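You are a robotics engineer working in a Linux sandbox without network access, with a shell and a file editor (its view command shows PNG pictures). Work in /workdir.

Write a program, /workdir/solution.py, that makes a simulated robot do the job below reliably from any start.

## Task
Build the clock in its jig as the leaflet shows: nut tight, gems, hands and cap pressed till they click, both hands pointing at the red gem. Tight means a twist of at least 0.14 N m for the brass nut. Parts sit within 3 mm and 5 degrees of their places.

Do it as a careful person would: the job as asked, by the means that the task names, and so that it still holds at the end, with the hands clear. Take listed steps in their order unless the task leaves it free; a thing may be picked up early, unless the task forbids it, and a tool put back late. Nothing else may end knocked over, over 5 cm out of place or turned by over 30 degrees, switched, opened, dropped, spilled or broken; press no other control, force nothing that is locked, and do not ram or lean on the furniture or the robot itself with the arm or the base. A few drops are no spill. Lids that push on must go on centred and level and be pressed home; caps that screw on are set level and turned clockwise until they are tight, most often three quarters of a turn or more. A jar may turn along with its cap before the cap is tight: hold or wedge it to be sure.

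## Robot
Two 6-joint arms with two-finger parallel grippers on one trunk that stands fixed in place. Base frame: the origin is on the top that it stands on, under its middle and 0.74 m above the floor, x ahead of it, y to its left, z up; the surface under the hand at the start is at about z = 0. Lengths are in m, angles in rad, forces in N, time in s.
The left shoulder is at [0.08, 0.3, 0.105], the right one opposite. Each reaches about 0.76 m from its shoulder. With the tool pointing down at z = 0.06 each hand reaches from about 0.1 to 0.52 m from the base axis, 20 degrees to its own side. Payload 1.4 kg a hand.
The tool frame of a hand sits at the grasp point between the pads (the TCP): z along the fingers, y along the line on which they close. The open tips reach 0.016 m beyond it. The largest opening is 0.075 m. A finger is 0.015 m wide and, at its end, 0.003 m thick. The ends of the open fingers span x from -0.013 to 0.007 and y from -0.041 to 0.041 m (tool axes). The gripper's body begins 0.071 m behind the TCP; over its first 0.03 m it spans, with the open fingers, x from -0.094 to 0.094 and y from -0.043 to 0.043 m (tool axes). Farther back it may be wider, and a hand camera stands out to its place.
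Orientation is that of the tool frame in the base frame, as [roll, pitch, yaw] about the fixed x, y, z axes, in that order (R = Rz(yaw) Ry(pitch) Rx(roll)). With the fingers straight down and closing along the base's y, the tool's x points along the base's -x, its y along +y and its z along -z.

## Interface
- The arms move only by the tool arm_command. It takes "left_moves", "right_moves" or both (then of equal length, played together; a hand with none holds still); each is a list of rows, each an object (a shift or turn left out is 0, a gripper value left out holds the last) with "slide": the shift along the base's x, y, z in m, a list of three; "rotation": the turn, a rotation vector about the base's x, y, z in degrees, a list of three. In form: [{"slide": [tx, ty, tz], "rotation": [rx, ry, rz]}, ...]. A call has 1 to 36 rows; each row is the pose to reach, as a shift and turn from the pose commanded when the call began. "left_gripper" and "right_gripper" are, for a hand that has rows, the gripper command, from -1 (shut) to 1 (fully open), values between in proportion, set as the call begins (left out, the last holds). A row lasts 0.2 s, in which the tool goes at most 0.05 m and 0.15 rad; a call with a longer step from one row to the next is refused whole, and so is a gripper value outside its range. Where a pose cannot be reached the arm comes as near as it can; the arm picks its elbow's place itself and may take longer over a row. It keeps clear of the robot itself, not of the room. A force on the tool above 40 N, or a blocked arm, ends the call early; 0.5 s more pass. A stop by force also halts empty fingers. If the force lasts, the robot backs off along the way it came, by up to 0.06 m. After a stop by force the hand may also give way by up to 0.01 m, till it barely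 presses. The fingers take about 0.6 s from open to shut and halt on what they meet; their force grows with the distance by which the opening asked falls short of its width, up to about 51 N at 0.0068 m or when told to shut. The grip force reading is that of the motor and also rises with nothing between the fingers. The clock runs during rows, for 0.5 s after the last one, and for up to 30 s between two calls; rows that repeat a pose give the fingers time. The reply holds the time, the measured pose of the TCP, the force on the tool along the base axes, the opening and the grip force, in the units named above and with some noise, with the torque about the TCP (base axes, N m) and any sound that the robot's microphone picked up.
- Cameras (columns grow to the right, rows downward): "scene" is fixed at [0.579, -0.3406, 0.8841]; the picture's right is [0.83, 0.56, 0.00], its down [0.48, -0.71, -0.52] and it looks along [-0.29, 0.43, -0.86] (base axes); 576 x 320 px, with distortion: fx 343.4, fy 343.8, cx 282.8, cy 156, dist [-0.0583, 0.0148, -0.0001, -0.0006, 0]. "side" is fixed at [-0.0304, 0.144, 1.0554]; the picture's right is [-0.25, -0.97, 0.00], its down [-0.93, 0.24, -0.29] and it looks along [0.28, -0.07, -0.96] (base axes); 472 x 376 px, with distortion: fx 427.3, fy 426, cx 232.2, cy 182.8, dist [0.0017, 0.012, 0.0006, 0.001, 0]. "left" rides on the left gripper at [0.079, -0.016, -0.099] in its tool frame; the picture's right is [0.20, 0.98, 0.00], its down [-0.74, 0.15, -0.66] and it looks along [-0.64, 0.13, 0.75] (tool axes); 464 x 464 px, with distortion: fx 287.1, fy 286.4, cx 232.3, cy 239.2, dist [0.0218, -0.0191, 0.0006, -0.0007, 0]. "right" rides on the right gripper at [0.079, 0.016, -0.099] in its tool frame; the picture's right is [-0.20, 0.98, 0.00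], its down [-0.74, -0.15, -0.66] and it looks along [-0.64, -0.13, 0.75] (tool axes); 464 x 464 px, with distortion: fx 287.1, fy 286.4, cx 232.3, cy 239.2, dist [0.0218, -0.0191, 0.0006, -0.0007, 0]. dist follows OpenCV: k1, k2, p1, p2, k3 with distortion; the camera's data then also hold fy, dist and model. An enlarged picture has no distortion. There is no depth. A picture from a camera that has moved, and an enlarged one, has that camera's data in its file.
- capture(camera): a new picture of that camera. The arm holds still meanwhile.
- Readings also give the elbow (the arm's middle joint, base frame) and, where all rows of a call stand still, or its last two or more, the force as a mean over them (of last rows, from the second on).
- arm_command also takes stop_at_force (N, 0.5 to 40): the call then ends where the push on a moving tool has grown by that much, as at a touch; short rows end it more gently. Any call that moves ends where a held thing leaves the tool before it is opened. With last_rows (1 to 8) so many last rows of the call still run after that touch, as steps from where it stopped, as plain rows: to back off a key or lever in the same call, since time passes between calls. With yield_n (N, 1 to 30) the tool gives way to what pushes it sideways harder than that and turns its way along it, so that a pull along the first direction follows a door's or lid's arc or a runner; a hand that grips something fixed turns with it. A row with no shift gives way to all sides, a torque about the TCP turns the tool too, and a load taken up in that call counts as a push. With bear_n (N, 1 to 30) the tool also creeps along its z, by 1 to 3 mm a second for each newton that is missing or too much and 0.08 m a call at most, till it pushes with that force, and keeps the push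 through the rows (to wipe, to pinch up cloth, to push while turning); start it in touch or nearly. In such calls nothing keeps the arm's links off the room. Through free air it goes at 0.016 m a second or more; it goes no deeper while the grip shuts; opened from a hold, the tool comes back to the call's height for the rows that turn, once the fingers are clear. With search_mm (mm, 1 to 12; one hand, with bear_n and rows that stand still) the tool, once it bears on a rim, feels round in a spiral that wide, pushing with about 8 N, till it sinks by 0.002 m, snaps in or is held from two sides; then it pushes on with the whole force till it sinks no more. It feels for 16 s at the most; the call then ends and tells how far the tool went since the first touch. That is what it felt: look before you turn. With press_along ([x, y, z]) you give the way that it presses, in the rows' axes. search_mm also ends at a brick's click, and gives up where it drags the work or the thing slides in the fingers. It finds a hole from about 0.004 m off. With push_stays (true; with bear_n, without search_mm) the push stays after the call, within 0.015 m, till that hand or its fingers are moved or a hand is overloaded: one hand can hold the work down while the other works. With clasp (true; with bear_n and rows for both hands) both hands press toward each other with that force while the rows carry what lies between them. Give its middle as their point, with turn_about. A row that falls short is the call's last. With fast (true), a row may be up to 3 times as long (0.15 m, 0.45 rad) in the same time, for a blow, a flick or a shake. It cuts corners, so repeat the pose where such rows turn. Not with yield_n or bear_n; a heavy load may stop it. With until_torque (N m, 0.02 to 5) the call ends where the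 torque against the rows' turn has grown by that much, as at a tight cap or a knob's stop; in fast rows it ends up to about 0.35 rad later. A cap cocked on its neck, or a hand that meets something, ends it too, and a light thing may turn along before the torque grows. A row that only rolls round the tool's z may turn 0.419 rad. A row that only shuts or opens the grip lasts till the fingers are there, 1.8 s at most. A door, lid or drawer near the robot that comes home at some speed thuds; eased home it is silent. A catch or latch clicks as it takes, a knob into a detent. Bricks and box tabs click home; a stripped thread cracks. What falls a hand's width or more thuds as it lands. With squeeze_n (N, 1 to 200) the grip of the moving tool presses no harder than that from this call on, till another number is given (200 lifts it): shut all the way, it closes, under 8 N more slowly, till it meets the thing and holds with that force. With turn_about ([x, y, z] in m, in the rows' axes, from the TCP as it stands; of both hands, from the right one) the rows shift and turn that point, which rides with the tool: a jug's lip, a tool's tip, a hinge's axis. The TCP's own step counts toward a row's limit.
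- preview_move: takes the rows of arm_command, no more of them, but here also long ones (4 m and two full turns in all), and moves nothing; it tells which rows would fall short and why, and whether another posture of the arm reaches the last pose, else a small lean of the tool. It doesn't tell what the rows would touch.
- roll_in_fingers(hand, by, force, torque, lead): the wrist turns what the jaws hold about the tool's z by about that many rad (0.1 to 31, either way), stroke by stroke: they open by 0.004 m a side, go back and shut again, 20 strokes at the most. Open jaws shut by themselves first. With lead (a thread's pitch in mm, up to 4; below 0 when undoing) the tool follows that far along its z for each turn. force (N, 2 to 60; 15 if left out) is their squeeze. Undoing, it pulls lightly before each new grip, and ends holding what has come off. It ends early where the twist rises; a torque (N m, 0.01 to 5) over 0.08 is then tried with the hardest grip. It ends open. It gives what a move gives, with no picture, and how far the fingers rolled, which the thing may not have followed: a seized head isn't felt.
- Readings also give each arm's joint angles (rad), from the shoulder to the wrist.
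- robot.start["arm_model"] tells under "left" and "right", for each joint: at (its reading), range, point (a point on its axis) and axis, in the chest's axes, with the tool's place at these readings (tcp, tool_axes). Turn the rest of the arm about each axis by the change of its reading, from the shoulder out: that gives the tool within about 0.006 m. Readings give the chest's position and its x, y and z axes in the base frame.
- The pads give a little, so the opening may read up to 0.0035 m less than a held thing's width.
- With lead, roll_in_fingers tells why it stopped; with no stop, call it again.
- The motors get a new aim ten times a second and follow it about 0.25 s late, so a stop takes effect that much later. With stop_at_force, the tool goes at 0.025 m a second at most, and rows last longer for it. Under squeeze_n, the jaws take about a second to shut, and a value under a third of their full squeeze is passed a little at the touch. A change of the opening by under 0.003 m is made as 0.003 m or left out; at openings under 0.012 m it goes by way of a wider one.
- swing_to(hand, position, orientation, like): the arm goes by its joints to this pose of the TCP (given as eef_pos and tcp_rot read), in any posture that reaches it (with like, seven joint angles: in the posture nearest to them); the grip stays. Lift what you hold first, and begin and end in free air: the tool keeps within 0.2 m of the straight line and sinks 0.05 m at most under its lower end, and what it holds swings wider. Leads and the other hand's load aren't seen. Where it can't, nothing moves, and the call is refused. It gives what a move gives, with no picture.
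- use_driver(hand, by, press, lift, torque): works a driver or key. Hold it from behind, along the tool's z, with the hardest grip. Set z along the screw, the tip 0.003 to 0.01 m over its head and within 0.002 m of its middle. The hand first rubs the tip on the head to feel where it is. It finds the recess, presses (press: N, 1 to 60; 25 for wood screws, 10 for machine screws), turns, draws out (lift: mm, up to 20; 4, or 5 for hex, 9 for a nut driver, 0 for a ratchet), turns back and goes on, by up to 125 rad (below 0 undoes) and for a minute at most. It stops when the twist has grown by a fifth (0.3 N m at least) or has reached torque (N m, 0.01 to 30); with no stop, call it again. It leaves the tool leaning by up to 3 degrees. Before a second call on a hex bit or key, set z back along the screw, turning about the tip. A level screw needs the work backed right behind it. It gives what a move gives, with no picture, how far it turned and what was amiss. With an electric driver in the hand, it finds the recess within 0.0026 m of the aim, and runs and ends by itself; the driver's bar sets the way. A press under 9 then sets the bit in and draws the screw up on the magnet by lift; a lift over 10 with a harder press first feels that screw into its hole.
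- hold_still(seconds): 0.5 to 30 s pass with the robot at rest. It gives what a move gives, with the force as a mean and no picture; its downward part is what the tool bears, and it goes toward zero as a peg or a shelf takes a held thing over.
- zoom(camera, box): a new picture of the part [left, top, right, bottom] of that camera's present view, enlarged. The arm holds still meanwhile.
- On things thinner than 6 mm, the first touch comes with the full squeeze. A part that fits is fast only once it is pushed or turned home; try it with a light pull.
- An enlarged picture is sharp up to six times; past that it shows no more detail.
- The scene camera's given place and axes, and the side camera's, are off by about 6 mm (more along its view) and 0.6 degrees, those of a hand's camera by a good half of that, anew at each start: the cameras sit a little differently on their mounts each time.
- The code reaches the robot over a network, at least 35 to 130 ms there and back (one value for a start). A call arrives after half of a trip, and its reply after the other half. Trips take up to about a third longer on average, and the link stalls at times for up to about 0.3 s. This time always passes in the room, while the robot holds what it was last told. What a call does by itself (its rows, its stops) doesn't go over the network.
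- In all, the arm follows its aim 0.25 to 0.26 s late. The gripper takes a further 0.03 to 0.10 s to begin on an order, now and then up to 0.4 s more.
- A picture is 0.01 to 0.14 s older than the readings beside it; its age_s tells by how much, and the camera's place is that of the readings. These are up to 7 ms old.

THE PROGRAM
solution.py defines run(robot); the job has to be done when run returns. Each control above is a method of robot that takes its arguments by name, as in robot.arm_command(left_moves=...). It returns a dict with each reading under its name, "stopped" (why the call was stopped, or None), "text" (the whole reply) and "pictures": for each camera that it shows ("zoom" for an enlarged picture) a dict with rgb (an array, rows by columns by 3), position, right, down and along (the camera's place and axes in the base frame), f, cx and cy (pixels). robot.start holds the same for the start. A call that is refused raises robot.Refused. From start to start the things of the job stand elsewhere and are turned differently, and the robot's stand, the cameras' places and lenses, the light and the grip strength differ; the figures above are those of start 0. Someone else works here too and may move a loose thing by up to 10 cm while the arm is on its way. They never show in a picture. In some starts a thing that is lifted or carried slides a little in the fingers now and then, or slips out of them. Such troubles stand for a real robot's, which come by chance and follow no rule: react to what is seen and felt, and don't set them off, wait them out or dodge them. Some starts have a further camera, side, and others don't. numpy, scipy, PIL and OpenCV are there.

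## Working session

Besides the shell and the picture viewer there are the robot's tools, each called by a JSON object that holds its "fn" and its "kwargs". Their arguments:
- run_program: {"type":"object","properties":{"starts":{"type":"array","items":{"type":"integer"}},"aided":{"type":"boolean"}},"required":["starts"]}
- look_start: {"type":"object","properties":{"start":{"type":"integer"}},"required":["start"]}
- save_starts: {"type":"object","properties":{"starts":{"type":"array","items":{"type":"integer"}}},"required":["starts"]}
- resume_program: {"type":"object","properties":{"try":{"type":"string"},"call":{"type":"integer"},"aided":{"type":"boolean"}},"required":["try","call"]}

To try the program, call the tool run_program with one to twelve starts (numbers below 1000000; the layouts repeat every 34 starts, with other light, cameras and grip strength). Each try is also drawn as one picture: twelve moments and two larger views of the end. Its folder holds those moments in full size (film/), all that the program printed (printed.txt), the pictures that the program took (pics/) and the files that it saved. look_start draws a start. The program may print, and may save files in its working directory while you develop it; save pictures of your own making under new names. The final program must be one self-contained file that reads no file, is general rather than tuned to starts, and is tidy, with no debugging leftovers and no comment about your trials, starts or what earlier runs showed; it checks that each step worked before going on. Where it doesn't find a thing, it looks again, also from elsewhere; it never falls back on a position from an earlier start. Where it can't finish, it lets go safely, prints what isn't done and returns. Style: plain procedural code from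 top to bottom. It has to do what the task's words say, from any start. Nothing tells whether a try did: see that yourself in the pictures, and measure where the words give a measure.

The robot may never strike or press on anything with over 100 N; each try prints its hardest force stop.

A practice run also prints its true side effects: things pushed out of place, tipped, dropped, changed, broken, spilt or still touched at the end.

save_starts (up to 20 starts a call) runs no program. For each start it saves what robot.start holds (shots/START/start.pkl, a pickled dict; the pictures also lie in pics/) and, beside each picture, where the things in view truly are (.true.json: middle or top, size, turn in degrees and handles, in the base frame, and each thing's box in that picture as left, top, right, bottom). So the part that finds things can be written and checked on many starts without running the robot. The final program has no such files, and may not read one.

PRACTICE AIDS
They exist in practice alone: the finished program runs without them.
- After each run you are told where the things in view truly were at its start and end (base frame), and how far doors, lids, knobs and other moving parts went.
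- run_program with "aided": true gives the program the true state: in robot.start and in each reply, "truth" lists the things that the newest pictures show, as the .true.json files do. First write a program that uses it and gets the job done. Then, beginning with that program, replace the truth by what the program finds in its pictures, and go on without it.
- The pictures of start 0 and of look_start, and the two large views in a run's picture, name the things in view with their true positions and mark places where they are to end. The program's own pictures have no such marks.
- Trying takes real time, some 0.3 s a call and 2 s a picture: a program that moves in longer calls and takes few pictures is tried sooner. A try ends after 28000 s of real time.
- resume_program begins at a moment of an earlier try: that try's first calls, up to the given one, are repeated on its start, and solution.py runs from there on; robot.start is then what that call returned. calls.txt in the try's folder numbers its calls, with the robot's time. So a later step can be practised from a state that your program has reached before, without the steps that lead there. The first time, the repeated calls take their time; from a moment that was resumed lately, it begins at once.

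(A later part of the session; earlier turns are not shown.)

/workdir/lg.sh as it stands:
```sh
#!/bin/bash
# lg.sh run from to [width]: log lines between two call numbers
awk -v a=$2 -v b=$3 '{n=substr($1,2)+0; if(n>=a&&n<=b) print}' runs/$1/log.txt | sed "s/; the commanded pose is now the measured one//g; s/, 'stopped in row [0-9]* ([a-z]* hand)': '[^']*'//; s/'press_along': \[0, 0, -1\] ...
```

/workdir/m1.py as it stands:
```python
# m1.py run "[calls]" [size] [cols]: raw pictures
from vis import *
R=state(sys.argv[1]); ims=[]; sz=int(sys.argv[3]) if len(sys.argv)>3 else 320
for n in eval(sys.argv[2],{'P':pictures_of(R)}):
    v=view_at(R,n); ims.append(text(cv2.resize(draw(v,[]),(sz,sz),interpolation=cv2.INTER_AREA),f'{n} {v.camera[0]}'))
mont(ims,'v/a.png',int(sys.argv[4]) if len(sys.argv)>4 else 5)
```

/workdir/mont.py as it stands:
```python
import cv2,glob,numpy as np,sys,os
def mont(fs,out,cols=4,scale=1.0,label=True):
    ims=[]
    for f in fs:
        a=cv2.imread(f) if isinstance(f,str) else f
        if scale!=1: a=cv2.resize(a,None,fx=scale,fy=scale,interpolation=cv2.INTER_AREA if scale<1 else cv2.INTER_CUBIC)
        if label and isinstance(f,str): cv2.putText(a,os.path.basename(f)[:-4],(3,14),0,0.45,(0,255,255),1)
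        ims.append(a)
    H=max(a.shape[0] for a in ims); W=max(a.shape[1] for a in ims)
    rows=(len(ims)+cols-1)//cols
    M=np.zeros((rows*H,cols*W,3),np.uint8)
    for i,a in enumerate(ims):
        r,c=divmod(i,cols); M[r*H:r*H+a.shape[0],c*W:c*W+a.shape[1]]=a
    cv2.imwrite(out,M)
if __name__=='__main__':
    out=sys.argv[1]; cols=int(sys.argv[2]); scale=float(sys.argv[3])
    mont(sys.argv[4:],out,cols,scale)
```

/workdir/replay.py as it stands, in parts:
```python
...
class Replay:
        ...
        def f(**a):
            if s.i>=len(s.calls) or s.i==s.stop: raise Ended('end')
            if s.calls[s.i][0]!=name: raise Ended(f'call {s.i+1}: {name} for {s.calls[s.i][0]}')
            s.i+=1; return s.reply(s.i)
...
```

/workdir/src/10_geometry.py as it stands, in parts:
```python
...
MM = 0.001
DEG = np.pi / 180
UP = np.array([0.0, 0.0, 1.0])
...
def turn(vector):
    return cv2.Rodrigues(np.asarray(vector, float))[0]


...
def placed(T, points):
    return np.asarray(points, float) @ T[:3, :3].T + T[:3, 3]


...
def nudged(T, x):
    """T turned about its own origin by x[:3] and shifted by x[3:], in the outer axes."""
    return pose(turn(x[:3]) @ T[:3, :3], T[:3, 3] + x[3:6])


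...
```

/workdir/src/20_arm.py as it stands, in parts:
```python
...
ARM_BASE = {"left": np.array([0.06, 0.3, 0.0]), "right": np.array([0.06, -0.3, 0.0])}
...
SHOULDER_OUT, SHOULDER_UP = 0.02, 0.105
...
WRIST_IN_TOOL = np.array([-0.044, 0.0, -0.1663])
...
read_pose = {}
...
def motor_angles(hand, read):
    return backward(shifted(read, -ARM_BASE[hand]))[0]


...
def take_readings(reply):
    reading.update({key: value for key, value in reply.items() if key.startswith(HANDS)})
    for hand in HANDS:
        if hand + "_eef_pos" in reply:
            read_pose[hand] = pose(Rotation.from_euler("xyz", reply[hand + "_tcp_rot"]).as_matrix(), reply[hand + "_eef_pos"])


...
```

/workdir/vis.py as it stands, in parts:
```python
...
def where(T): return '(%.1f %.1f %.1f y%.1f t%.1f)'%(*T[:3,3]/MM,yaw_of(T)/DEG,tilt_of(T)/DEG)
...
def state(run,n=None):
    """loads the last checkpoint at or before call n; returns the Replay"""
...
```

{"fn": "run_program", "kwargs": {"starts": [3,9,6,20,2,16]}}

```text
start 3: the program ran to its end; ended at 178 s after 68 calls; force stops 0; side effects: none; picture: runs/030_start3/film.png
truly, at the start (base frame, m): clock movement middle [0.485, 0.277, 0.027], turned 20.0 degrees; rubber washer middle [0.429, 0.036, 0.02], turned -92.0 degrees; clock dial middle [0.383, 0.532, 0.032], turned -97.0 degrees; steel washer middle [0.427, -0.014, 0.019], turned -92.0 degrees; brass nut middle [0.425, -0.064, 0.022], turned -92.0 degrees; hour hand middle [0.489, 0.021, 0.022], turned 178.0 degrees; minute hand middle [0.484, -0.089, 0.022], turned 178.0 degrees; centre cap middle [0.404, -0.176, 0.006], turned -19.0 degrees; green gem middle [0.292, 0.015, 0.017], turned -90.0 degrees; pink gem middle [0.365, -0.06, 0.008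], turned -90.0 degrees; blue gem middle [0.137, 0.131, 0.008], turned -143.0 degrees; green gem middle [0.272, -0.152, 0.009], turned 118.0 degrees; pink gem middle [0.12, -0.01, 0.009], turned 163.0 degrees; blue gem middle [0.469, 0.099, 0.009], turned 16.0 degrees; green gem middle [0.24, -0.094, 0.009], turned 36.0 degrees; pink gem middle [0.204, 0.203, 0.009], turned -54.0 degrees
truly, at the end (base frame, m): clock movement middle [0.485, 0.277, 0.027], turned 20.0 degrees; rubber washer middle [0.429, 0.036, 0.02], turned -92.0 degrees; clock dial middle [0.383, 0.532, 0.032], turned -97.0 degrees; brass nut middle [0.425, -0.064, 0.022], turned -92.0 degrees; hour hand middle [0.489, 0.021, 0.022], turned 178.0 degrees; minute hand middle [0.484, -0.089, 0.022], turned 178.0 degrees; centre cap middle [0.404, -0.176, 0.006], turned -19.0 degrees; green gem middle [0.292, 0.015, 0.017], turned -90.0 degrees; pink gem middle [0.365, -0.06, 0.008], turned -90.0 degrees; blue gem middle [0.137, 0.131, 0.008], turned -143.0 degrees; green gem middle [0.272, -0.152, 0.009], turned 118.0 degrees; pink gem middle [0.12, -0.01, 0.009], turned 163.0 degrees; blue gem middle [0.469, 0.099, 0.009], turned 16.0 degrees; green gem middle [0.24, -0.094, 0.009], turned 36.0 degrees; pink gem middle [0.204, 0.203, 0.009], turned -54.0 degrees; blue gem middle [0.365, -0.119, 0.009], turned 130.0 degrees
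movement: the robot is in the way of its left arm
movement: the robot is in the way of its left arm
movement: the robot is in the way of its left arm
movement: the robot is in the way of its left arm
movement: the robot is in the way of its left arm
Stopped, because the movement could not be set in.
Not done: movement, rubber washer, dial, red gem, hour hand, minute hand, cap

start 9: the program crashed; ended at 3028 s after 995 calls; force stops 0; side effects: none; picture: runs/030_start9/film.png
truly, at the start (base frame, m): clock movement middle [0.144, 0.133, 0.027], turned 125.0 degrees; rubber washer middle [0.407, -0.094, 0.02], turned -81.0 degrees; clock dial middle [0.302, 0.401, 0.032], turned -67.0 degrees; steel washer middle [0.415, -0.143, 0.019], turned -81.0 degrees; brass nut middle [0.423, -0.192, 0.022], turned -81.0 degrees; hour hand middle [0.469, -0.097, 0.022], turned -171.0 degrees; minute hand middle [0.485, -0.206, 0.022], turned -171.0 degrees; centre cap middle [0.398, -0.279, 0.006], turned 83.0 degrees; green gem middle [0.191, -0.089, 0.008], turned -38.0 degrees; pink gem middle [0.332, -0.125, 0.017], turned -90.0 degrees; blue gem middle [0.133, 0.006, 0.008], turned -49.0 degrees; green gem middle [0.152, -0.089, 0.009], turned 90.0 degrees; pink gem middle [0.215, -0.216, 0.009], turned -174.0 degrees; blue gem middle [0.332, -0.085, 0.017], turned -90.0 degrees; green gem middle [0.171, -0.164, 0.009], turned 78.0 degrees; pink gem middle [0.207, -0.001, 0.009], turned 90.0 degrees
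truly, at the end (base frame, m): clock movement middle [0.331, 0.13, 0.047], turned -91.0 degrees; clock dial middle [0.337, 0.13, 0.042], turned -90.0 degrees; steel washer middle [0.416, -0.143, 0.019], turned -82.0 degrees; brass nut middle [0.423, -0.192, 0.022], turned -82.0 degrees; hour hand middle [0.354, 0.134, 0.058], turned -77.0 degrees; minute hand middle [0.486, -0.205, 0.022], turned -172.0 degrees; green gem middle [0.191, -0.089, 0.008], turned -38.0 degrees; pink gem middle [0.332, -0.125, 0.017], turned -90.0 degrees; blue gem middle [0.133, 0.006, 0.008], turned -49.0 degrees; green gem middle [0.152, -0.089, 0.009], turned 90.0 degrees; pink gem middle [0.215, -0.216, 0.009], turned -174.0 degrees; blue gem middle [0.332, -0.085, 0.017], turned -90.0 degrees; green gem middle [0.171, -0.164, 0.009], turned 78.0 degrees; pink gem middle [0.207, -0.001, 0.009], turned 90.0 degrees; blue gem middle [0.294, -0.226, 0.009], turned -59.0 degrees; green gem middle [0.335, -0.011, 0.009], turned -81.0 degrees
red gem: the red gem does not find its way in
hour hand: the hour hand is not home
hour hand: no hour hand was found
hour hand: no hour hand was found
Traceback (most recent call last):
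  File "solution.py", line 2080, in run
    do(left_to_do[0])
    ~~^^^^^^^^^^^^^^^
  File "solution.py", line 2052, in do
    install(item, step_for(item))
    ~~~~~~~^^^^^^^^^^^^^^^^^^^^^^
  File "solution.py", line 1783, in install
    return set_in(holding["left"] or holding["right"] or fetch(kind, step), step)
                                                         ~~~~~^^^^^^^^^^^^
  File "solution.py", line 1496, in fetch
    find_another(kinds)
    ~~~~~~~~~~~~^^^^^^^
  File "solution.py", line 1487, in find_another
    if not search(kinds, near, spacing=0.26):
           ~~~~~~^^^^^^^^^^^^^^^^^^^^^^^^^^^
  File "solution.py", line 1119, in search
    views = list(filter(None, [look_from_above(hand, spot)]))
                               ~~~~~~~~~~~~~~~^^^^^^^^^^^^
  File "solution.py", line 1101, in look_from_above
    return take(hand)
  File "solution.py", line 790, in take
    picture = call("capture", camera=hand)["pictures"][hand] if box is None else call("zoom", camera=hand, box=box)["pictures"]["zoom"]
              ~~~~^^^^^^^^^^^^^^^^^^^^^^^^
  File "solution.py", line 2102, in call
    if time.time()-T1[0]>globals().get('LIMIT',4800): log('TIMEOUT'); raise SystemError('out of real time')
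                                                                      ^^^^^^^^^^^^^^^^^^^^^^^^^^^^^^^^^^^^^
SystemError: out of real time

start 6: the program ran to its end; ended at 647 s after 337 calls; force stops 0; side effects: none; picture: runs/030_start6/film.png
truly, at the start (base frame, m): clock movement middle [0.153, 0.512, 0.027], turned 107.0 degrees; rubber washer middle [0.422, 0.165, 0.02], turned -90.0 degrees; clock dial middle [0.365, 0.631, 0.032], turned -100.0 degrees; steel washer middle [0.422, 0.115, 0.019], turned -90.0 degrees; brass nut middle [0.422, 0.065, 0.022], turned -90.0 degrees; hour hand middle [0.482, 0.152, 0.022], turned 180.0 degrees; minute hand middle [0.482, 0.042, 0.022], turned -180.0 degrees; centre cap middle [0.375, -0.014, 0.006], turned 21.0 degrees; green gem middle [0.297, 0.121, 0.017], turned -93.0 degrees; pink gem middle [0.335, 0.079, 0.017], turned -93.0 degrees; blue gem middle [0.204, 0.145, 0.008], turned -58.0 degrees; green gem middle [0.287, -0.028, 0.008], turned -83.0 degrees; pink gem middle [0.204, -0.01, 0.008], turned -77.0 degrees; blue gem middle [0.337, 0.119, 0.017], turned -93.0 degrees; green gem middle [0.164, 0.197, 0.009], turned -102.0 degrees; pink gem middle [0.3, 0.161, 0.017], turned -93.0 degrees
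truly, at the end (base frame, m): clock movement middle [0.33, 0.329, 0.047], turned -91.0 degrees; rubber washer middle [0.336, 0.33, 0.038], turned -68.0 degrees; clock dial middle [0.336, 0.329, 0.042], turned -90.0 degrees; steel washer middle [0.422, 0.115, 0.019], turned -90.0 degrees; brass nut middle [0.422, 0.065, 0.022], turned -90.0 degrees; hour hand middle [0.353, 0.333, 0.058], turned -78.0 degrees; minute hand middle [0.482, 0.042, 0.022], turned 180.0 degrees; green gem middle [0.297, 0.12, 0.017], turned -93.0 degrees; pink gem middle [0.335, 0.078, 0.017], turned -93.0 degrees; blue gem middle [0.204, 0.145, 0.008], turned -58.0 degrees; green gem middle [0.287, -0.028, 0.008], turned -83.0 degrees; pink gem middle [0.204, -0.01, 0.008], turned -77.0 degrees; blue gem middle [0.337, 0.118, 0.017], turned -93.0 degrees; green gem middle [0.164, 0.197, 0.009], turned -102.0 degrees; pink gem middle [0.299, 0.16, 0.017], turned -93.0 degrees; blue gem middle [0.261, -0.064, 0.009], turned -94.0 degrees
hour hand: the hour hand is not home
hour hand: the robot is in the way of its left arm
hour hand: the robot is in the way of its left arm
hour hand: the robot is in the way of its left arm
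hour hand: the robot is in the way of its left arm
Stopped, because the hour hand could not be set in.
Not done: hour hand, minute hand, cap

start 20: the program ran to its end; ended at 473 s after 246 calls; force stops 0; side effects: none; picture: runs/030_start20/film.png
truly, at the start (base frame, m): clock movement middle [0.237, 0.345, 0.027], turned -39.0 degrees; rubber washer middle [0.432, -0.036, 0.02], turned -91.0 degrees; clock dial middle [0.419, 0.325, 0.032], turned -86.0 degrees; steel washer middle [0.431, -0.086, 0.019], turned -91.0 degrees; brass nut middle [0.43, -0.136, 0.022], turned -91.0 degrees; hour hand middle [0.492, -0.05, 0.022], turned 179.0 degrees; minute hand middle [0.49, -0.16, 0.022], turned 179.0 degrees; centre cap middle [0.417, -0.263, 0.006], turned -9.0 degrees; green gem middle [0.204, -0.073, 0.017], turned -86.0 degrees; pink gem middle [0.247, -0.11, 0.017], turned -86.0 degrees; blue gem middle [0.162, -0.035, 0.017], turned -86.0 degrees; green gem middle [0.21, -0.153, 0.017], turned -86.0 degrees; pink gem middle [0.17, -0.155, 0.017], turned -86.0 degrees; blue gem middle [0.244, -0.07, 0.017], turned -86.0 degrees; green gem middle [0.167, -0.115, 0.017], turned -86.0 degrees; pink gem middle [0.343, -0.037, 0.008], turned -172.0 degrees
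truly, at the end (base frame, m): clock movement middle [0.332, 0.131, 0.047], turned -90.0 degrees; rubber washer middle [0.338, 0.131, 0.038], turned -63.0 degrees; clock dial middle [0.338, 0.131, 0.042], turned -91.0 degrees; steel washer middle [0.433, -0.086, 0.019], turned -92.0 degrees; brass nut middle [0.431, -0.136, 0.022], turned -92.0 degrees; hour hand middle [0.179, -0.27, 0.004], turned -168.0 degrees; minute hand middle [0.491, -0.161, 0.022], turned 178.0 degrees; centre cap middle [0.417, -0.263, 0.006], turned -9.0 degrees; green gem middle [0.204, -0.073, 0.017], turned -86.0 degrees; pink gem middle [0.247, -0.11, 0.017], turned -86.0 degrees; blue gem middle [0.162, -0.035, 0.017], turned -86.0 degrees; green gem middle [0.21, -0.153, 0.017], turned -86.0 degrees; pink gem middle [0.17, -0.155, 0.017], turned -86.0 degrees; blue gem middle [0.244, -0.07, 0.017], turned -86.0 degrees; green gem middle [0.167, -0.115, 0.017], turned -86.0 degrees; pink gem middle [0.343, -0.037, 0.008], turned -172.0 degrees
hour hand: the robot is in the way of its right arm
hour hand: the robot is in the way of its right arm
hour hand: the robot is in the way of its right arm
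hour hand: the robot is in the way of its right arm
hour hand: the robot is in the way of its right arm
Stopped, because the hour hand could not be set in.
Not done: hour hand, minute hand, cap

start 2: the program crashed; ended at 3119 s after 1171 calls; force stops 0; side effects: none; picture: runs/030_start2/film.png
truly, at the start (base frame, m): clock movement middle [0.193, 0.373, 0.027], turned 105.0 degrees; rubber washer middle [0.422, 0.065, 0.02], turned -90.0 degrees; clock dial middle [0.37, 0.524, 0.032], turned -97.0 degrees; steel washer middle [0.422, 0.015, 0.019], turned -90.0 degrees; brass nut middle [0.422, -0.035, 0.022], turned -90.0 degrees; hour hand middle [0.482, 0.052, 0.022], turned 180.0 degrees; minute hand middle [0.482, -0.058, 0.022], turned -180.0 degrees; centre cap middle [0.463, -0.159, 0.006], turned 12.0 degrees; green gem middle [0.292, 0.015, 0.017], turned -90.0 degrees; pink gem middle [0.375, -0.012, 0.008], turned 10.0 degrees; blue gem middle [0.035, 0.125, 0.008], turned 145.0 degrees; green gem middle [0.393, -0.185, 0.008], turned 167.0 degrees; pink gem middle [0.108, -0.022, 0.009], turned 142.0 degrees; blue gem middle [0.446, 0.126, 0.009], turned 24.0 degrees; green gem middle [0.165, 0.034, 0.009], turned -16.0 degrees; pink gem middle [0.292, 0.055, 0.017], turned -90.0 degrees
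truly, at the end (base frame, m): clock movement middle [0.331, 0.23, 0.047], turned -91.0 degrees; rubber washer middle [0.337, 0.23, 0.038], turned -175.0 degrees; clock dial middle [0.336, 0.229, 0.042], turned -90.0 degrees; steel washer middle [0.422, 0.015, 0.019], turned -90.0 degrees; brass nut middle [0.422, -0.035, 0.022], turned -90.0 degrees; hour hand middle [0.354, 0.234, 0.058], turned -76.0 degrees; minute hand middle [0.482, -0.058, 0.022], turned -180.0 degrees; centre cap middle [0.463, -0.159, 0.006], turned 12.0 degrees; green gem middle [0.292, 0.015, 0.017], turned -90.0 degrees; pink gem middle [0.375, -0.012, 0.008], turned 10.0 degrees; blue gem middle [0.035, 0.125, 0.008], turned 145.0 degrees; green gem middle [0.393, -0.185, 0.008], turned 167.0 degrees; pink gem middle [0.108, -0.022, 0.009], turned 142.0 degrees; blue gem middle [0.446, 0.126, 0.009], turned 24.0 degrees; green gem middle [0.165, 0.034, 0.009], turned -16.0 degrees; pink gem middle [0.292, 0.055, 0.017], turned -90.0 degrees
hour hand: the hour hand is not home
hour hand: no hour hand was found
hour hand: no hour hand was found
hour hand: no hour hand was found
Traceback (most recent call last):
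  File "solution.py", line 2080, in run
    do(left_to_do[0])
    ~~^^^^^^^^^^^^^^^
  File "solution.py", line 2052, in do
    install(item, step_for(item))
    ~~~~~~~^^^^^^^^^^^^^^^^^^^^^^
  File "solution.py", line 1783, in install
    return set_in(holding["left"] or holding["right"] or fetch(kind, step), step)
                                                         ~~~~~^^^^^^^^^^^^
  File "solution.py", line 1496, in fetch
    find_another(kinds)
    ~~~~~~~~~~~~^^^^^^^
  File "solution.py", line 1487, in find_another
    if not search(kinds, near, spacing=0.26):
           ~~~~~~^^^^^^^^^^^^^^^^^^^^^^^^^^^
  File "solution.py", line 1119, in search
    views = list(filter(None, [look_from_above(hand, spot)]))
                               ~~~~~~~~~~~~~~~^^^^^^^^^^^^
  File "solution.py", line 1101, in look_from_above
    return take(hand)
  File "solution.py", line 790, in take
    picture = call("capture", camera=hand)["pictures"][hand] if box is None else call("zoom", camera=hand, box=box)["pictures"]["zoom"]
              ~~~~^^^^^^^^^^^^^^^^^^^^^^^^
  File "solution.py", line 2102, in call
    if time.time()-T1[0]>globals().get('LIMIT',4800): log('TIMEOUT'); raise SystemError('out of real time')
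                                                                      ^^^^^^^^^^^^^^^^^^^^^^^^^^^^^^^^^^^^^
SystemError: out of real time

start 16: the program ran to its end; ended at 1938 s after 703 calls; force stops 0; side effects: none; picture: runs/030_start16/film.png
truly, at the start (base frame, m): clock movement middle [0.178, 0.168, 0.027], turned 27.0 degrees; rubber washer middle [0.422, 0.015, 0.02], turned -90.0 degrees; clock dial middle [0.34, 0.478, 0.032], turned -116.0 degrees; steel washer middle [0.422, -0.035, 0.019], turned -90.0 degrees; brass nut middle [0.422, -0.085, 0.022], turned -90.0 degrees; hour hand middle [0.482, 0.002, 0.022], turned 180.0 degrees; minute hand middle [0.482, -0.108, 0.022], turned -180.0 degrees; centre cap middle [0.385, -0.213, 0.006], turned -88.0 degrees; green gem middle [0.292, -0.035, 0.017], turned -90.0 degrees; pink gem middle [0.332, -0.075, 0.017], turned -90.0 degrees; blue gem middle [0.227, 0.073, 0.008], turned 82.0 degrees; green gem middle [0.186, -0.149, 0.008], turned 107.0 degrees; pink gem middle [0.243, -0.2, 0.008], turned -24.0 degrees; blue gem middle [0.332, -0.035, 0.017], turned -90.0 degrees; green gem middle [0.087, -0.004, 0.009], turned 113.0 degrees; pink gem middle [0.239, 0.057, 0.008], turned 171.0 degrees
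truly, at the end (base frame, m): clock movement middle [0.331, 0.18, 0.047], turned -91.0 degrees; rubber washer middle [0.337, 0.181, 0.038], turned -84.0 degrees; clock dial middle [0.337, 0.179, 0.042], turned -89.0 degrees; steel washer middle [0.422, -0.036, 0.019], turned -90.0 degrees; brass nut middle [0.422, -0.086, 0.022], turned -90.0 degrees; hour hand middle [0.354, 0.184, 0.058], turned -76.0 degrees; minute hand middle [0.482, -0.108, 0.022], turned 180.0 degrees; centre cap middle [0.385, -0.213, 0.006], turned -88.0 degrees; green gem middle [0.292, -0.035, 0.017], turned -90.0 degrees; pink gem middle [0.332, -0.075, 0.017], turned -90.0 degrees; blue gem middle [0.227, 0.073, 0.008], turned 82.0 degrees; green gem middle [0.186, -0.149, 0.008], turned 107.0 degrees; pink gem middle [0.243, -0.2, 0.008], turned -24.0 degrees; blue gem middle [0.332, -0.035, 0.017], turned -90.0 degrees; green gem middle [0.087, -0.004, 0.009], turned 113.0 degrees; pink gem middle [0.239, 0.057, 0.008], turned 171.0 degrees
hour hand: the hour hand is not home
hour hand: the robot is in the way of its right arm
hour hand: no hour hand was found
hour hand: the robot is in the way of its right arm
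hour hand: the robot is in the way of its right arm
Stopped, because the hour hand could not be set in.
Not done: hour hand, minute hand, cap
```

```bash
cd /workdir; ./lg.sh 030_start3 42 70 260 | head -16; echo ======; n=$(grep -a "CHECKPOINT red" runs/030_start2/log.txt | cut -d' ' -f1 | tr -d '['); ./lg.sh 030_start2 $n $((n+110)) 150 | grep -v "host" | head -70
```

```text
[44 148s] search ['movement'] [200.0,190.4,0.0] 1 []
[46 150s] search ['movement'] [120.0,190.4,0.0] 1 []
[47 151s]   > arm_command {} {'left hand out of rea': ": the arm would meet the robot's body; short by 0.009 m and 0.035 rad)"}
[47 151s] TROUBLE movement the robot is in the way of its left arm
[49 153s] search ['movement'] [200.0,190.4,0.0] 1 []
[51 155s] search ['movement'] [120.0,190.4,0.0] 1 []
[52 157s]   > arm_command {} {'left hand out of rea': ": the arm would meet the robot's body; short by 0.011 m and 0.035 rad)"}
[52 157s] TROUBLE movement the robot is in the way of its left arm
[54 159s] search ['movement'] [200.0,190.4,0.0] 1 []
[56 161s] search ['movement'] [120.0,190.4,0.0] 1 []
[57 162s]   > arm_command {} {'left hand out of rea': "8: the arm would meet the robot's body; short by 0.01 m and 0.035 rad)"}
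[57 162s] TROUBLE movement the robot is in the way of its left arm
[59 164s] search ['movement'] [200.0,190.4,0.0] 1 []
[61 166s] search ['movement'] [120.0,190.4,0.0] 1 []
[62 167s]   > arm_command {} {'left hand out of rea': "8: the arm would meet the robot's body; short by 0.01 m and 0.035 rad)"}
[62 167s] TROUBLE movement the robot is in the way of its left arm
======
[183 370s] lies red gem (-0.9 -0.6 2.8 y-2.7 t0.4) 0.64 0.8
[183 370s] placed True
[183 370s] CHECKPOINT red gem
[183 370s] plan hour hand (481.2 66.0 18.0 y-90.4 t0.1) left (481.3 67.0 37.3 y84.6 t170.0) lean 10.0 direct True 1.23 gap 29.0
[186 374s] inspect left hour hand (483.4 66.3 17.3 y-90.4 t0.2) q 0.69 s 0.55 moved [2.2,0.4,-0.7] sunk 0.75
[193 379s] arrived True r[0.0,-0.2,0.0] s[1.0,-0.5,0.1]
[194 381s] gap hour hand 7 13.5
[195 383s] gap hour hand 200 12.7
[199 390s] in hand hour hand q 0.83 s 0.57 r[-0.1,-0.5,-0.6] s[0.0,0.2,-1.2] [1.3,0.2,14.0]
[199 390s] off [-4.5,0.1,32.9] 0.62
[200 391s] settled [-1.0,-0.2,28.9]
[202 392s] in hand hour hand q 0.83 s 0.59 r[0.0,0.2,-0.1] s[0.3,-0.1,-0.4] [1.5,0.1,13.6]
[202 392s] off [-1.3,-0.2,29.2] 0.61
[203 393s] settled [0.7,-0.5,23.3]
[204 396s] touched at [0.2,-0.0,9.2] [-0.4,0.1,1.6]
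[205 403s]   > arm_command {'bear_n': 28,} {'heard': 'snap'}
[205 403s] pressed to [-2.2,0.9,-4.8] [-1.5,-0.3,25.9]
[206 408s] relaxed to [-0.2,0.1,1.1] [-3.6,0.5,0.8]
[211 411s] lies hour hand (-0.2 0.8 0.4 y13.4 t0.9) 0.57 -0.01
[223 424s] lies hour hand (-0.8 0.5 1.4 y13.2 t1.6) 0.57 -0.02
[237 438s] lies hour hand (0.1 0.5 0.2 y13.2 t1.6) 0.57 0.02
[249 451s] lies hour hand (-0.9 0.4 1.4 y13.1 t2.2) 0.56 0.0
[260 463s] lies hour hand (-0.4 0.5 0.6 y13.7 t1.5) 0.56 0.01
[270 476s] search ['hour hand'] [320.0,225.7,43.4] 1 []
[272 478s] search ['hour hand'] [360.0,225.7,43.4] 1 []
[274 480s] search ['hour hand'] [280.0,305.7,13.6] 1 []
[276 484s] search ['hour hand'] [240.0,225.7,0.0] 1 []
[278 487s] search ['hour hand'] [440.0,225.7,0.0] 1 []
[278 487s] TROUBLE hour hand the hour hand is not home
[281 492s] search ['hour hand'] [200.0,185.7,0.0] 1 []
[283 496s] search ['hour hand'] [240.0,145.7,0.0] 1 []
[285 499s] search ['hour hand'] [280.0,105.7,0.0] 1 []
[287 503s] search ['hour hand'] [120.0,185.7,0.0] 1 []
[289 507s] search ['hour hand'] [160.0,265.7,0.0] 1 []
[291 510s] search ['hour hand'] [120.0,65.7,0.0] 1 []
[293 514s] search ['hour hand'] [320.0,65.7,12.0] 1 []
```

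```bash
cd /workdir; cat > i9.py <<'EOF'
from vis import *
import re
for run in sys.argv[1:]:
    R=state(run); seen=set()
    for i,(c,a,r) in enumerate(R.calls):
        if isinstance(r,dict) and 'would meet' in r['text']:
            hand='left' if 'left_moves' in a else 'right'
            for c2 in R.calls[max(i-3,0):i]:
                if isinstance(c2[2],dict): take_readings(c2[2])
            P0=read_pose[hand].copy(); rows=a[hand+'_moves']
            txt=[v for k,v in r.items() if 'out of reach' in k][0]
            k=int(re.findall(r'rows? (\d+)',str(txt))[0]) if re.findall(r'rows? (\d+)',str(txt)) else len(rows)
            T=nudged(P0,np.r_[np.array(rows[k-1]['rotation'])*DEG,rows[k-1]['slide']])
            key=tuple((T[:3,3]*30).round())
            if key in seen: continue
            seen.add(key); q=motor_angles(hand,T)
            print(run,i+1,hand,k,len(rows),where(T),'q',(q/DEG).round(),'wrist',(placed(T,WRIST_IN_TOOL)/MM).round(),'cam',(placed(T,[.095,0,-.115])/MM).round(),'heel',(placed(T,[-.094,0,-.07])/MM).round(),str(txt)[:110])
EOF
python3 i9.py 030_start3 030_start6 030_start20 030_start16 2>&1 | cut -c1-330; ./lg.sh 030_start20 190 225 170 | grep -v host | tail -22
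```

```text
030_start3 47 left 8 12 (155.6 263.5 107.7 y100.7 t177.3) q [-35. -31. 131.  81.  -2. -45.] wrist [171. 224. 274.] cam [143. 359. 221.] heel [176. 173. 179.] row 8 (row 8: the arm would meet the robot's body; short by 0.009 m and 0.035 rad)
030_start6 276 left 6 31 (146.2 359.7 99.3 y-169.0 t175.5) q [ 29. -33. 133.  75.  -1. -18.] wrist [177. 364. 268.] cam [ 45. 339. 206.] heel [233. 376. 176.] row 6 (row 6: the arm would meet the robot's body; short by 0.004 m and 0.017 rad)
030_start6 316 left 7 31 (151.9 349.0 98.7 y-170.5 t175.2) q [ 24. -33. 133.  75.  -1. -14.] wrist [181. 354. 268.] cam [ 49. 332. 205.] heel [239. 363. 176.] row 7 (row 7: the arm would meet the robot's body; short by 0.01 m and 0.035 rad)
030_start6 336 left 7 31 (148.4 349.7 97.9 y-170.3 t175.7) q [ 25. -33. 134.  76.  -1. -15.] wrist [179. 355. 267.] cam [ 47. 332. 205.] heel [236. 365. 175.] row 7 (row 7: the arm would meet the robot's body; short by 0.011 m and 0.035 rad)
030_start20 224 right 12 36 (171.1 -244.0 77.1 y136.6 t156.9) q [ 11. -55. 147.  65.   0. -52.] wrist [ 138. -285.  241.] cam [  60. -189.  160.] heel [ 210. -312.  164.] row 12 (row 12: the arm would meet the robot's body; short by 0.002 m and 0.07 rad)
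030_start20 226 right 14 35 (164.3 -252.6 97.1 y-165.5 t152.9) q [ 21. -55. 142.  67.   1.  -6.] wrist [ 132. -272.  265.] cam [  34. -294.  157.] heel [ 216. -244.  202.] row 14 (row 14: the arm would meet the robot's body; short by 0.004 m and 0.14 rad)
030_start20 228 right 7 25 (159.4 -255.3 143.4 y-160.8 t140.0) q [ 22. -66. 135.  70.   1.  -2.] wrist [  93. -287.  299.] cam [  23. -309.  171.] heel [ 186. -249.  257.] row 7 (row 7: the arm would meet the robot's body; short by 0.004 m and 0.052 rad)
030_start20 237 right 2 4 (170.5 -248.2 40.0 y88.5 t149.8) q [-34. -22. 153.  65.  26. -54.] wrist [ 162. -370.  162.] cam [ 168. -224.  187.] heel [ 165. -365.   53.] row 2 (row 2: the arm would meet the robot's body; short by 0.004 m and 0.0 rad)
030_start16 303 right 31 36 (106.6 -180.1 75.3 y-50.1 t172.3) q [ 90. -22. 135.  71.  -6.  40.] wrist [  60. -134.  234.] cam [ 154. -244.  201.] heel [  39. -103.  133.] row 31 (row 31: the arm would meet the robot's body; short by 0.004 m and 0.052 rad)
[193 364s] inspect right hour hand (180.4 -250.6 1.2 y-83.6 t0.4) q 0.54 s 0.5 moved [0.2,-0.7,-0.0] sunk -1.21
[193 364s] plan hour hand (180.4 -250.6 0.0 y-83.6 t0.4) right (180.6 -250.8 18.4 y101.4 t179.6) lean 0.0 direct False 1.21 gap 29.0
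[196 366s] inspect right hour hand (180.3 -250.5 -0.6 y-83.2 t0.6) q 0.54 s 0.5 moved [-0.1,0.1,-0.6] sunk 0.63
[198 368s] arrived True r[0.0,-0.3,0.2] s[0.4,-0.3,0.4]
[199 370s] gap hour hand 7 13.6
[200 371s] gap hour hand 200 12.9
[201 372s] lay (180.0 -249.9 18.0 y97.6 t180.0) (180.0 -250.0 0.0 y-87.1 t0.0)
[203 374s] in hand hour hand q 0.9 s 0.63 r[-0.8,1.5,-1.2] s[0.4,0.1,0.2] [0.2,0.0,14.2]
[207 377s] inspect right hour hand (177.1 -250.5 -0.7 y-86.3 t2.1) q 0.84 s 0.52 moved [0.5,-1.9,-2.0] sunk 0.91
[207 378s] plan hour hand (177.1 -250.5 0.2 y-86.3 t2.1) right (177.2 -251.4 18.6 y98.7 t177.9) lean 0.0 direct False 1.5 gap 29.0
[210 380s] inspect right hour hand (177.4 -249.7 1.2 y-86.9 t0.3) q 0.7 s 0.51 moved [0.3,0.9,1.0] sunk -1.17
[213 383s] arrived True r[0.0,0.2,0.6] s[-1.2,0.9,-0.1]
[214 385s] gap hour hand 7 13.3
[215 386s] gap hour hand 200 12.6
[216 387s] lay (180.2 -251.3 18.5 y97.6 t180.0) (180.0 -250.0 0.0 y-86.7 t0.1)
[217 388s] in hand hour hand q 0.91 s 0.61 r[0.5,0.2,3.3] s[0.2,-0.0,0.4] [1.5,0.0,14.9]
[222 392s] inspect right hour hand (179.7 -250.3 -0.0 y-89.8 t2.2) q 0.81 s 0.55 moved [0.1,-1.2,-0.4] sunk 0.28
[222 392s] plan hour hand (179.7 -250.3 0.3 y-89.8 t2.2) right (180.0 -250.8 18.7 y-89.8 t177.8) lean 0.0 direct False 1.61 gap 29.0
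[224 395s]   > arm_command {} {'right hand out of re': "2: the arm would meet the robot's body; short by 0.002 m and 0.07 rad)"}
[224 395s] TROUBLE hour hand the robot is in the way of its right arm
[225 396s] plan hour hand (179.7 -250.3 0.3 y-89.8 t2.2) right (180.0 -250.8 18.7 y-89.8 t177.8) lean 0.0 direct False 1.45 gap 29.0
```

```bash
cd /workdir; cat > i10.py <<'EOF'
from vis import *
import re
PTS=np.array([(0,0,0),(0,40,0),(0,-40,0),(95,0,-115),(-90,0,-70),(-43,55,-80),(-43,-55,-80)])*MM
def feats(hand,T):
    q=motor_angles(hand,T); P=placed(T,PTS)-ARM_BASE[hand]
    sh=np.array([SHOULDER_OUT*np.cos(q[0]),SHOULDER_OUT*np.sin(q[0]),SHOULDER_UP])
    d0=np.linalg.norm(P-np.c_[0*P[:,:2],np.clip(P[:,2],0,0.105)],axis=1)
    u=turn(UP*q[0])@[np.sin(q[1]),0,np.cos(q[1])]; t=np.clip((P-sh)@u,0,.264); d1=np.linalg.norm(P-sh-t[:,None]*u,axis=1)
    d2=np.linalg.norm((P+ARM_BASE[hand])[:,:2],axis=1)
    return np.array([d0.min(),d0.argmin()/1000,d1.min(),d1.argmin()/1000,d2.min(),d2.argmin()/1000,q[2]/DEG/1000])/MM
neg=[]
for run in sys.argv[1:]:
    R=Replay(run); take_readings(R.start); seen=set()
    for i,(c,a,r) in enumerate(R.calls):
        if not isinstance(r,dict): continue
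        if c=='arm_command':
            hand='left' if 'left_moves' in a else 'right'; P0=read_pose[hand].copy(); rows=a[hand+'_moves']
            pose_k=lambda k: nudged(P0,np.r_[np.array(rows[k]['rotation'])*DEG,rows[k]['slide']])
            txt=[str(v) for k,v in r.items() if 'out of reach' in k]
            if txt and 'would meet' in txt[0]:
                k=int(re.findall(r'rows? (\d+)',txt[0])[0])-1; f=feats(hand,pose_k(k))
                if tuple((f/4).round()) not in seen: print('POS',run,i+1,f.round(),txt[0][:20])
                seen.add(tuple((f/4).round()))
            elif not txt and len(rows)>6: neg+=[feats(hand,pose_k(k)) for k in range(0,len(rows),2)]
        take_readings(r)
neg=np.array(neg); print(len(neg))
for j in (0,2,4):
    for p in range(7):
        s=neg[neg[:,j+1].round()==p][:,j]
        if len(s): print(j,p,len(s),np.sort(s)[[0,min(5,len(s)-1),min(30,len(s)-1)]].round(),end=' | ')
    print()
EOF
python3 i10.py 030_start3 030_start6 030_start20 030_start16 030_start2 030_start9 029_start1 029_start19
```

```text
POS 030_start3 47 [ 72.   2.  52.   2. 241.   6. 131.] row 8 (row 8: the ar
POS 030_start6 276 [ 96.   2.  60.   3. 342.   3. 133.] row 6 (row 6: the ar
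POS 030_start6 298 [ 93.   2.  60.   3. 342.   3. 133.] row 6 (row 6: the ar
POS 030_start6 316 [ 99.   2.  53.   3. 335.   3. 133.] row 7 (row 7: the ar
POS 030_start6 336 [ 96.   2.  53.   3. 336.   3. 134.] row 7 (row 7: the ar
POS 030_start20 224 [ 89.   6.  74.   6. 198.   3. 147.] row 12 (row 12: the 
POS 030_start20 226 [ 58.   3.  23.   3. 255.   5. 142.] row 14 (row 14: the 
POS 030_start20 228 [ 76.   3.  36.   3. 247.   5. 135.] row 7 (row 7: the ar
POS 030_start20 229 [ 80.   3.  38.   3. 244.   5. 135.] row 1 (row 1: the ar
POS 030_start20 237 [ 56.   6.  41.   6. 279.   2. 153.] row 2 (row 2: the ar
POS 030_start16 303 [ 96.   1.  82.   1. 114.   4. 135.] row 31 (row 31: the 
20947
0 0 358 [105. 105. 112.] | 0 1 452 [78. 79. 83.] | 0 2 1280 [52. 52. 58.] | 0 3 18366 [81. 95. 98.] | 0 5 219 [208. 211. 265.] | 0 6 272 [ 67.  71. 218.] | 
2 1 133 [58. 59. 67.] | 2 2 719 [36. 37. 43.] | 2 3 19512 [41. 53. 57.] | 2 5 261 [189. 192. 222.] | 2 6 322 [ 47.  52. 192.] | 
4 0 10 [71. 75. 79.] | 4 1 585 [73. 77. 88.] | 4 2 884 [ 86.  93. 132.] | 4 3 15567 [ 78. 139. 175.] | 4 4 584 [60. 62. 70.] | 4 5 1363 [37. 40. 70.] | 4 6 1954 [47. 47. 74.] | 
```

```bash
cd /workdir; for r in 9 6 20 2 16; do echo "== $r"; grep -a "touched\|rubbed\|pressed\|relaxed\|snap\|no click\|TROUBLE in\|\] gap\|arrived False\|placed" runs/030_start$r/log.txt | sed -e 's/ [0-9]*s\]/]/' -e "s/> arm_command//" -e 's/, /,/g' | awk '/gap/{printf "%s ", $NF; next}{print}' | sed -e 's/\(to \[[^]]*\]\).*/\1/' -e 's/\(at \[[^]]*\]\).*/\1/' | head -$([ $r = 9 ] && echo 32 || echo 13) | tr '\n' ' '; echo; done
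```

```text
== 9
6.3 6.3 21.9 [98] pressed on top [-0.6,0.9,5.9] [-0.5,-2.7,1.5] 15.0 14.3 [159] touched at [0.6,1.2,4.6] [160] rubbed to [0.3,1.0,4.5] [161] pressed to [0.6,4.5,-2.7] [162] relaxed to [0.5,-0.4,5.2] [163] rubbed to [0.8,-1.0,4.9] [164] pressed to [1.1,2.3,-2.6] [165] relaxed to [-0.7,-2.1,4.9] [166] rubbed to [-1.3,-1.1,4.9] [167] pressed to [-0.2,1.2,-2.9] [168] relaxed to [-1.3,-1.5,5.1] [170] no click at [0.5,-1.6,5.5] [171] TROUBLE in set_in the red gem does not find its way in True [179] touched at [-1.5,0.4,3.3] [180] rubbed to [-0.4,-0.1,3.2] [181]    {'bear_n': 28,'press_along': [0,0,-1]} {'heard': 'snap'} [181] pressed to [-0.7,3.2,-4.4] [182] relaxed to [-1.9,-0.6,2.8] [186] placed True 13.5 12.5 13.5 12.7 [224] touched at [-0.7,1.1,3.8] [225] rubbed to [-1.0,0.6,2.2] [226]    {'bear_n': 28,'press_along': [0,0,-1]} {'heard': 'snap'} [226] pressed to [-4.3,1.5,-2.9] [227] relaxed to [-1.7,-0.1,2.3] 
== 6
6.2 6.2 22.7 15.0 14.6 [152] touched at [-0.3,-0.5,1.7] [153]    {'bear_n': 28,'press_along': [0,0,-1]} {'heard': 'snap'} [153] pressed to [-1.3,-2.3,-3.9] [154] relaxed to [0.3,-0.4,0.7] [158] placed True 13.4 12.6 [178] touched at [0.4,0.0,6.1] [179]    {'bear_n': 28,'press_along': [0,0,-1]} {'heard': 'snap'} [179] pressed to [-2.1,0.8,-3.3] [180] relaxed to [0.2,-0.4,0.7] 
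== 20
6.3 6.3 23.4 15.0 14.3 [150] touched at [0.0,-0.5,2.0] [151]    {'bear_n': 28,'press_along': [0,0,-1]} {'heard': 'snap'} [151] pressed to [-0.3,1.4,-6.2] [152] relaxed to [-0.8,-0.5,1.6] [156] placed True 13.3 12.6 13.6 12.9 13.6 12.9 13.3 12.6 13.6 12.6 
== 2
7.0 7.0 21.9 [111] pressed on top [-0.0,-0.9,5.0] [0.0,-0.4,7.7] 15.2 14.4 [176] touched at [-1.2,-0.3,2.1] [177] rubbed to [-0.7,-0.0,1.8] [178]    {'bear_n': 28,'press_along': [0,0,-1]} {'heard': 'snap'} [178] pressed to [-3.0,0.8,-3.4] [179] relaxed to [-0.6,-0.9,1.6] [183] placed True 13.5 12.7 [204] touched at [0.2,-0.0,9.2] [205]    {'bear_n': 28,'press_along': [0,0,-1]} {'heard': 'snap'} [205] pressed to [-2.2,0.9,-4.8] [206] relaxed to [-0.2,0.1,1.1] 
== 16
6.6 6.6 22.8 15.2 14.5 [163] touched at [-1.5,-0.1,4.2] [164] rubbed to [-1.3,-0.3,4.0] [165] pressed to [-3.7,-0.8,-1.1] [166] relaxed to [0.3,1.5,5.5] [167] rubbed to [0.7,0.5,4.2] [168] pressed to [-2.4,0.7,-1.7] [169] relaxed to [1.2,1.2,5.0] [170] rubbed to [0.8,0.5,1.7] [171]    {'bear_n': 28,'press_along': [0,0,-1]} {'heard': 'snap'} [171] pressed to [-1.2,0.2,-4.6] [172] relaxed to [0.6,0.3,1.9] [176] placed True 13.5 12.5 [198] touched at [-0.2,0.0,2.8] 
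```

```bash
cd /workdir; ./lg.sh 030_start9 150 180 140 | grep -v "pressed\|relaxed\|rubbed"; python3 m1.py 030_start9 "[n for n in P if 155<=n<=178][-7:]" 330 4
```

```text
[150 292s] gap red gem 7 15.0
[151 293s] gap red gem 200 14.3
[153 295s] in hand red gem q 0.78 s 0.75 r[-0.2,0.3,0.0] s[1.7,0.2,-0.2] [3.0,0.2,13.2]
[156 301s] host dial q 0.55 r[-0.5,-0.2,2.4] s[0.8,-4.3,-2.3]
[157 301s] in hand red gem q 0.78 s 0.71 r[0.1,0.0,0.3] s[0.3,-0.0,-0.4] [3.3,0.2,12.8]
[157 301s] off [-0.7,0.7,16.5] 0.2
[158 302s] settled [0.5,0.5,7.7]
[159 308s] touched at [0.6,1.2,4.6] [-0.4,0.3,7.7]
[169 372s] host dial q 0.53 r[0.2,0.1,-0.9] s[-0.5,-1.2,-0.3]
[170 373s] in hand red gem q 0.76 s 0.71 r[-0.0,-0.9,0.3] s[-0.0,-0.0,-0.1] [3.3,0.2,12.7]
[170 373s] no click at [0.5,-1.6,5.5]
[171 375s] TROUBLE in set_in the red gem does not find its way in True
[171 375s] TROUBLE red gem the red gem does not find its way in
[175 380s] host dial q 0.51 r[-0.2,0.1,0.4] s[0.2,0.6,-0.1]
[176 380s] in hand red gem q 0.74 s 0.69 r[0.4,-0.4,0.4] s[-0.0,-0.1,-0.1] [3.3,0.1,12.6]
[176 380s] off [-0.5,1.7,13.3] 0.85
[178 383s] settled [0.7,-0.3,7.3]
[179 390s] touched at [-1.5,0.4,3.3] [-2.4,1.2,5.3]
```

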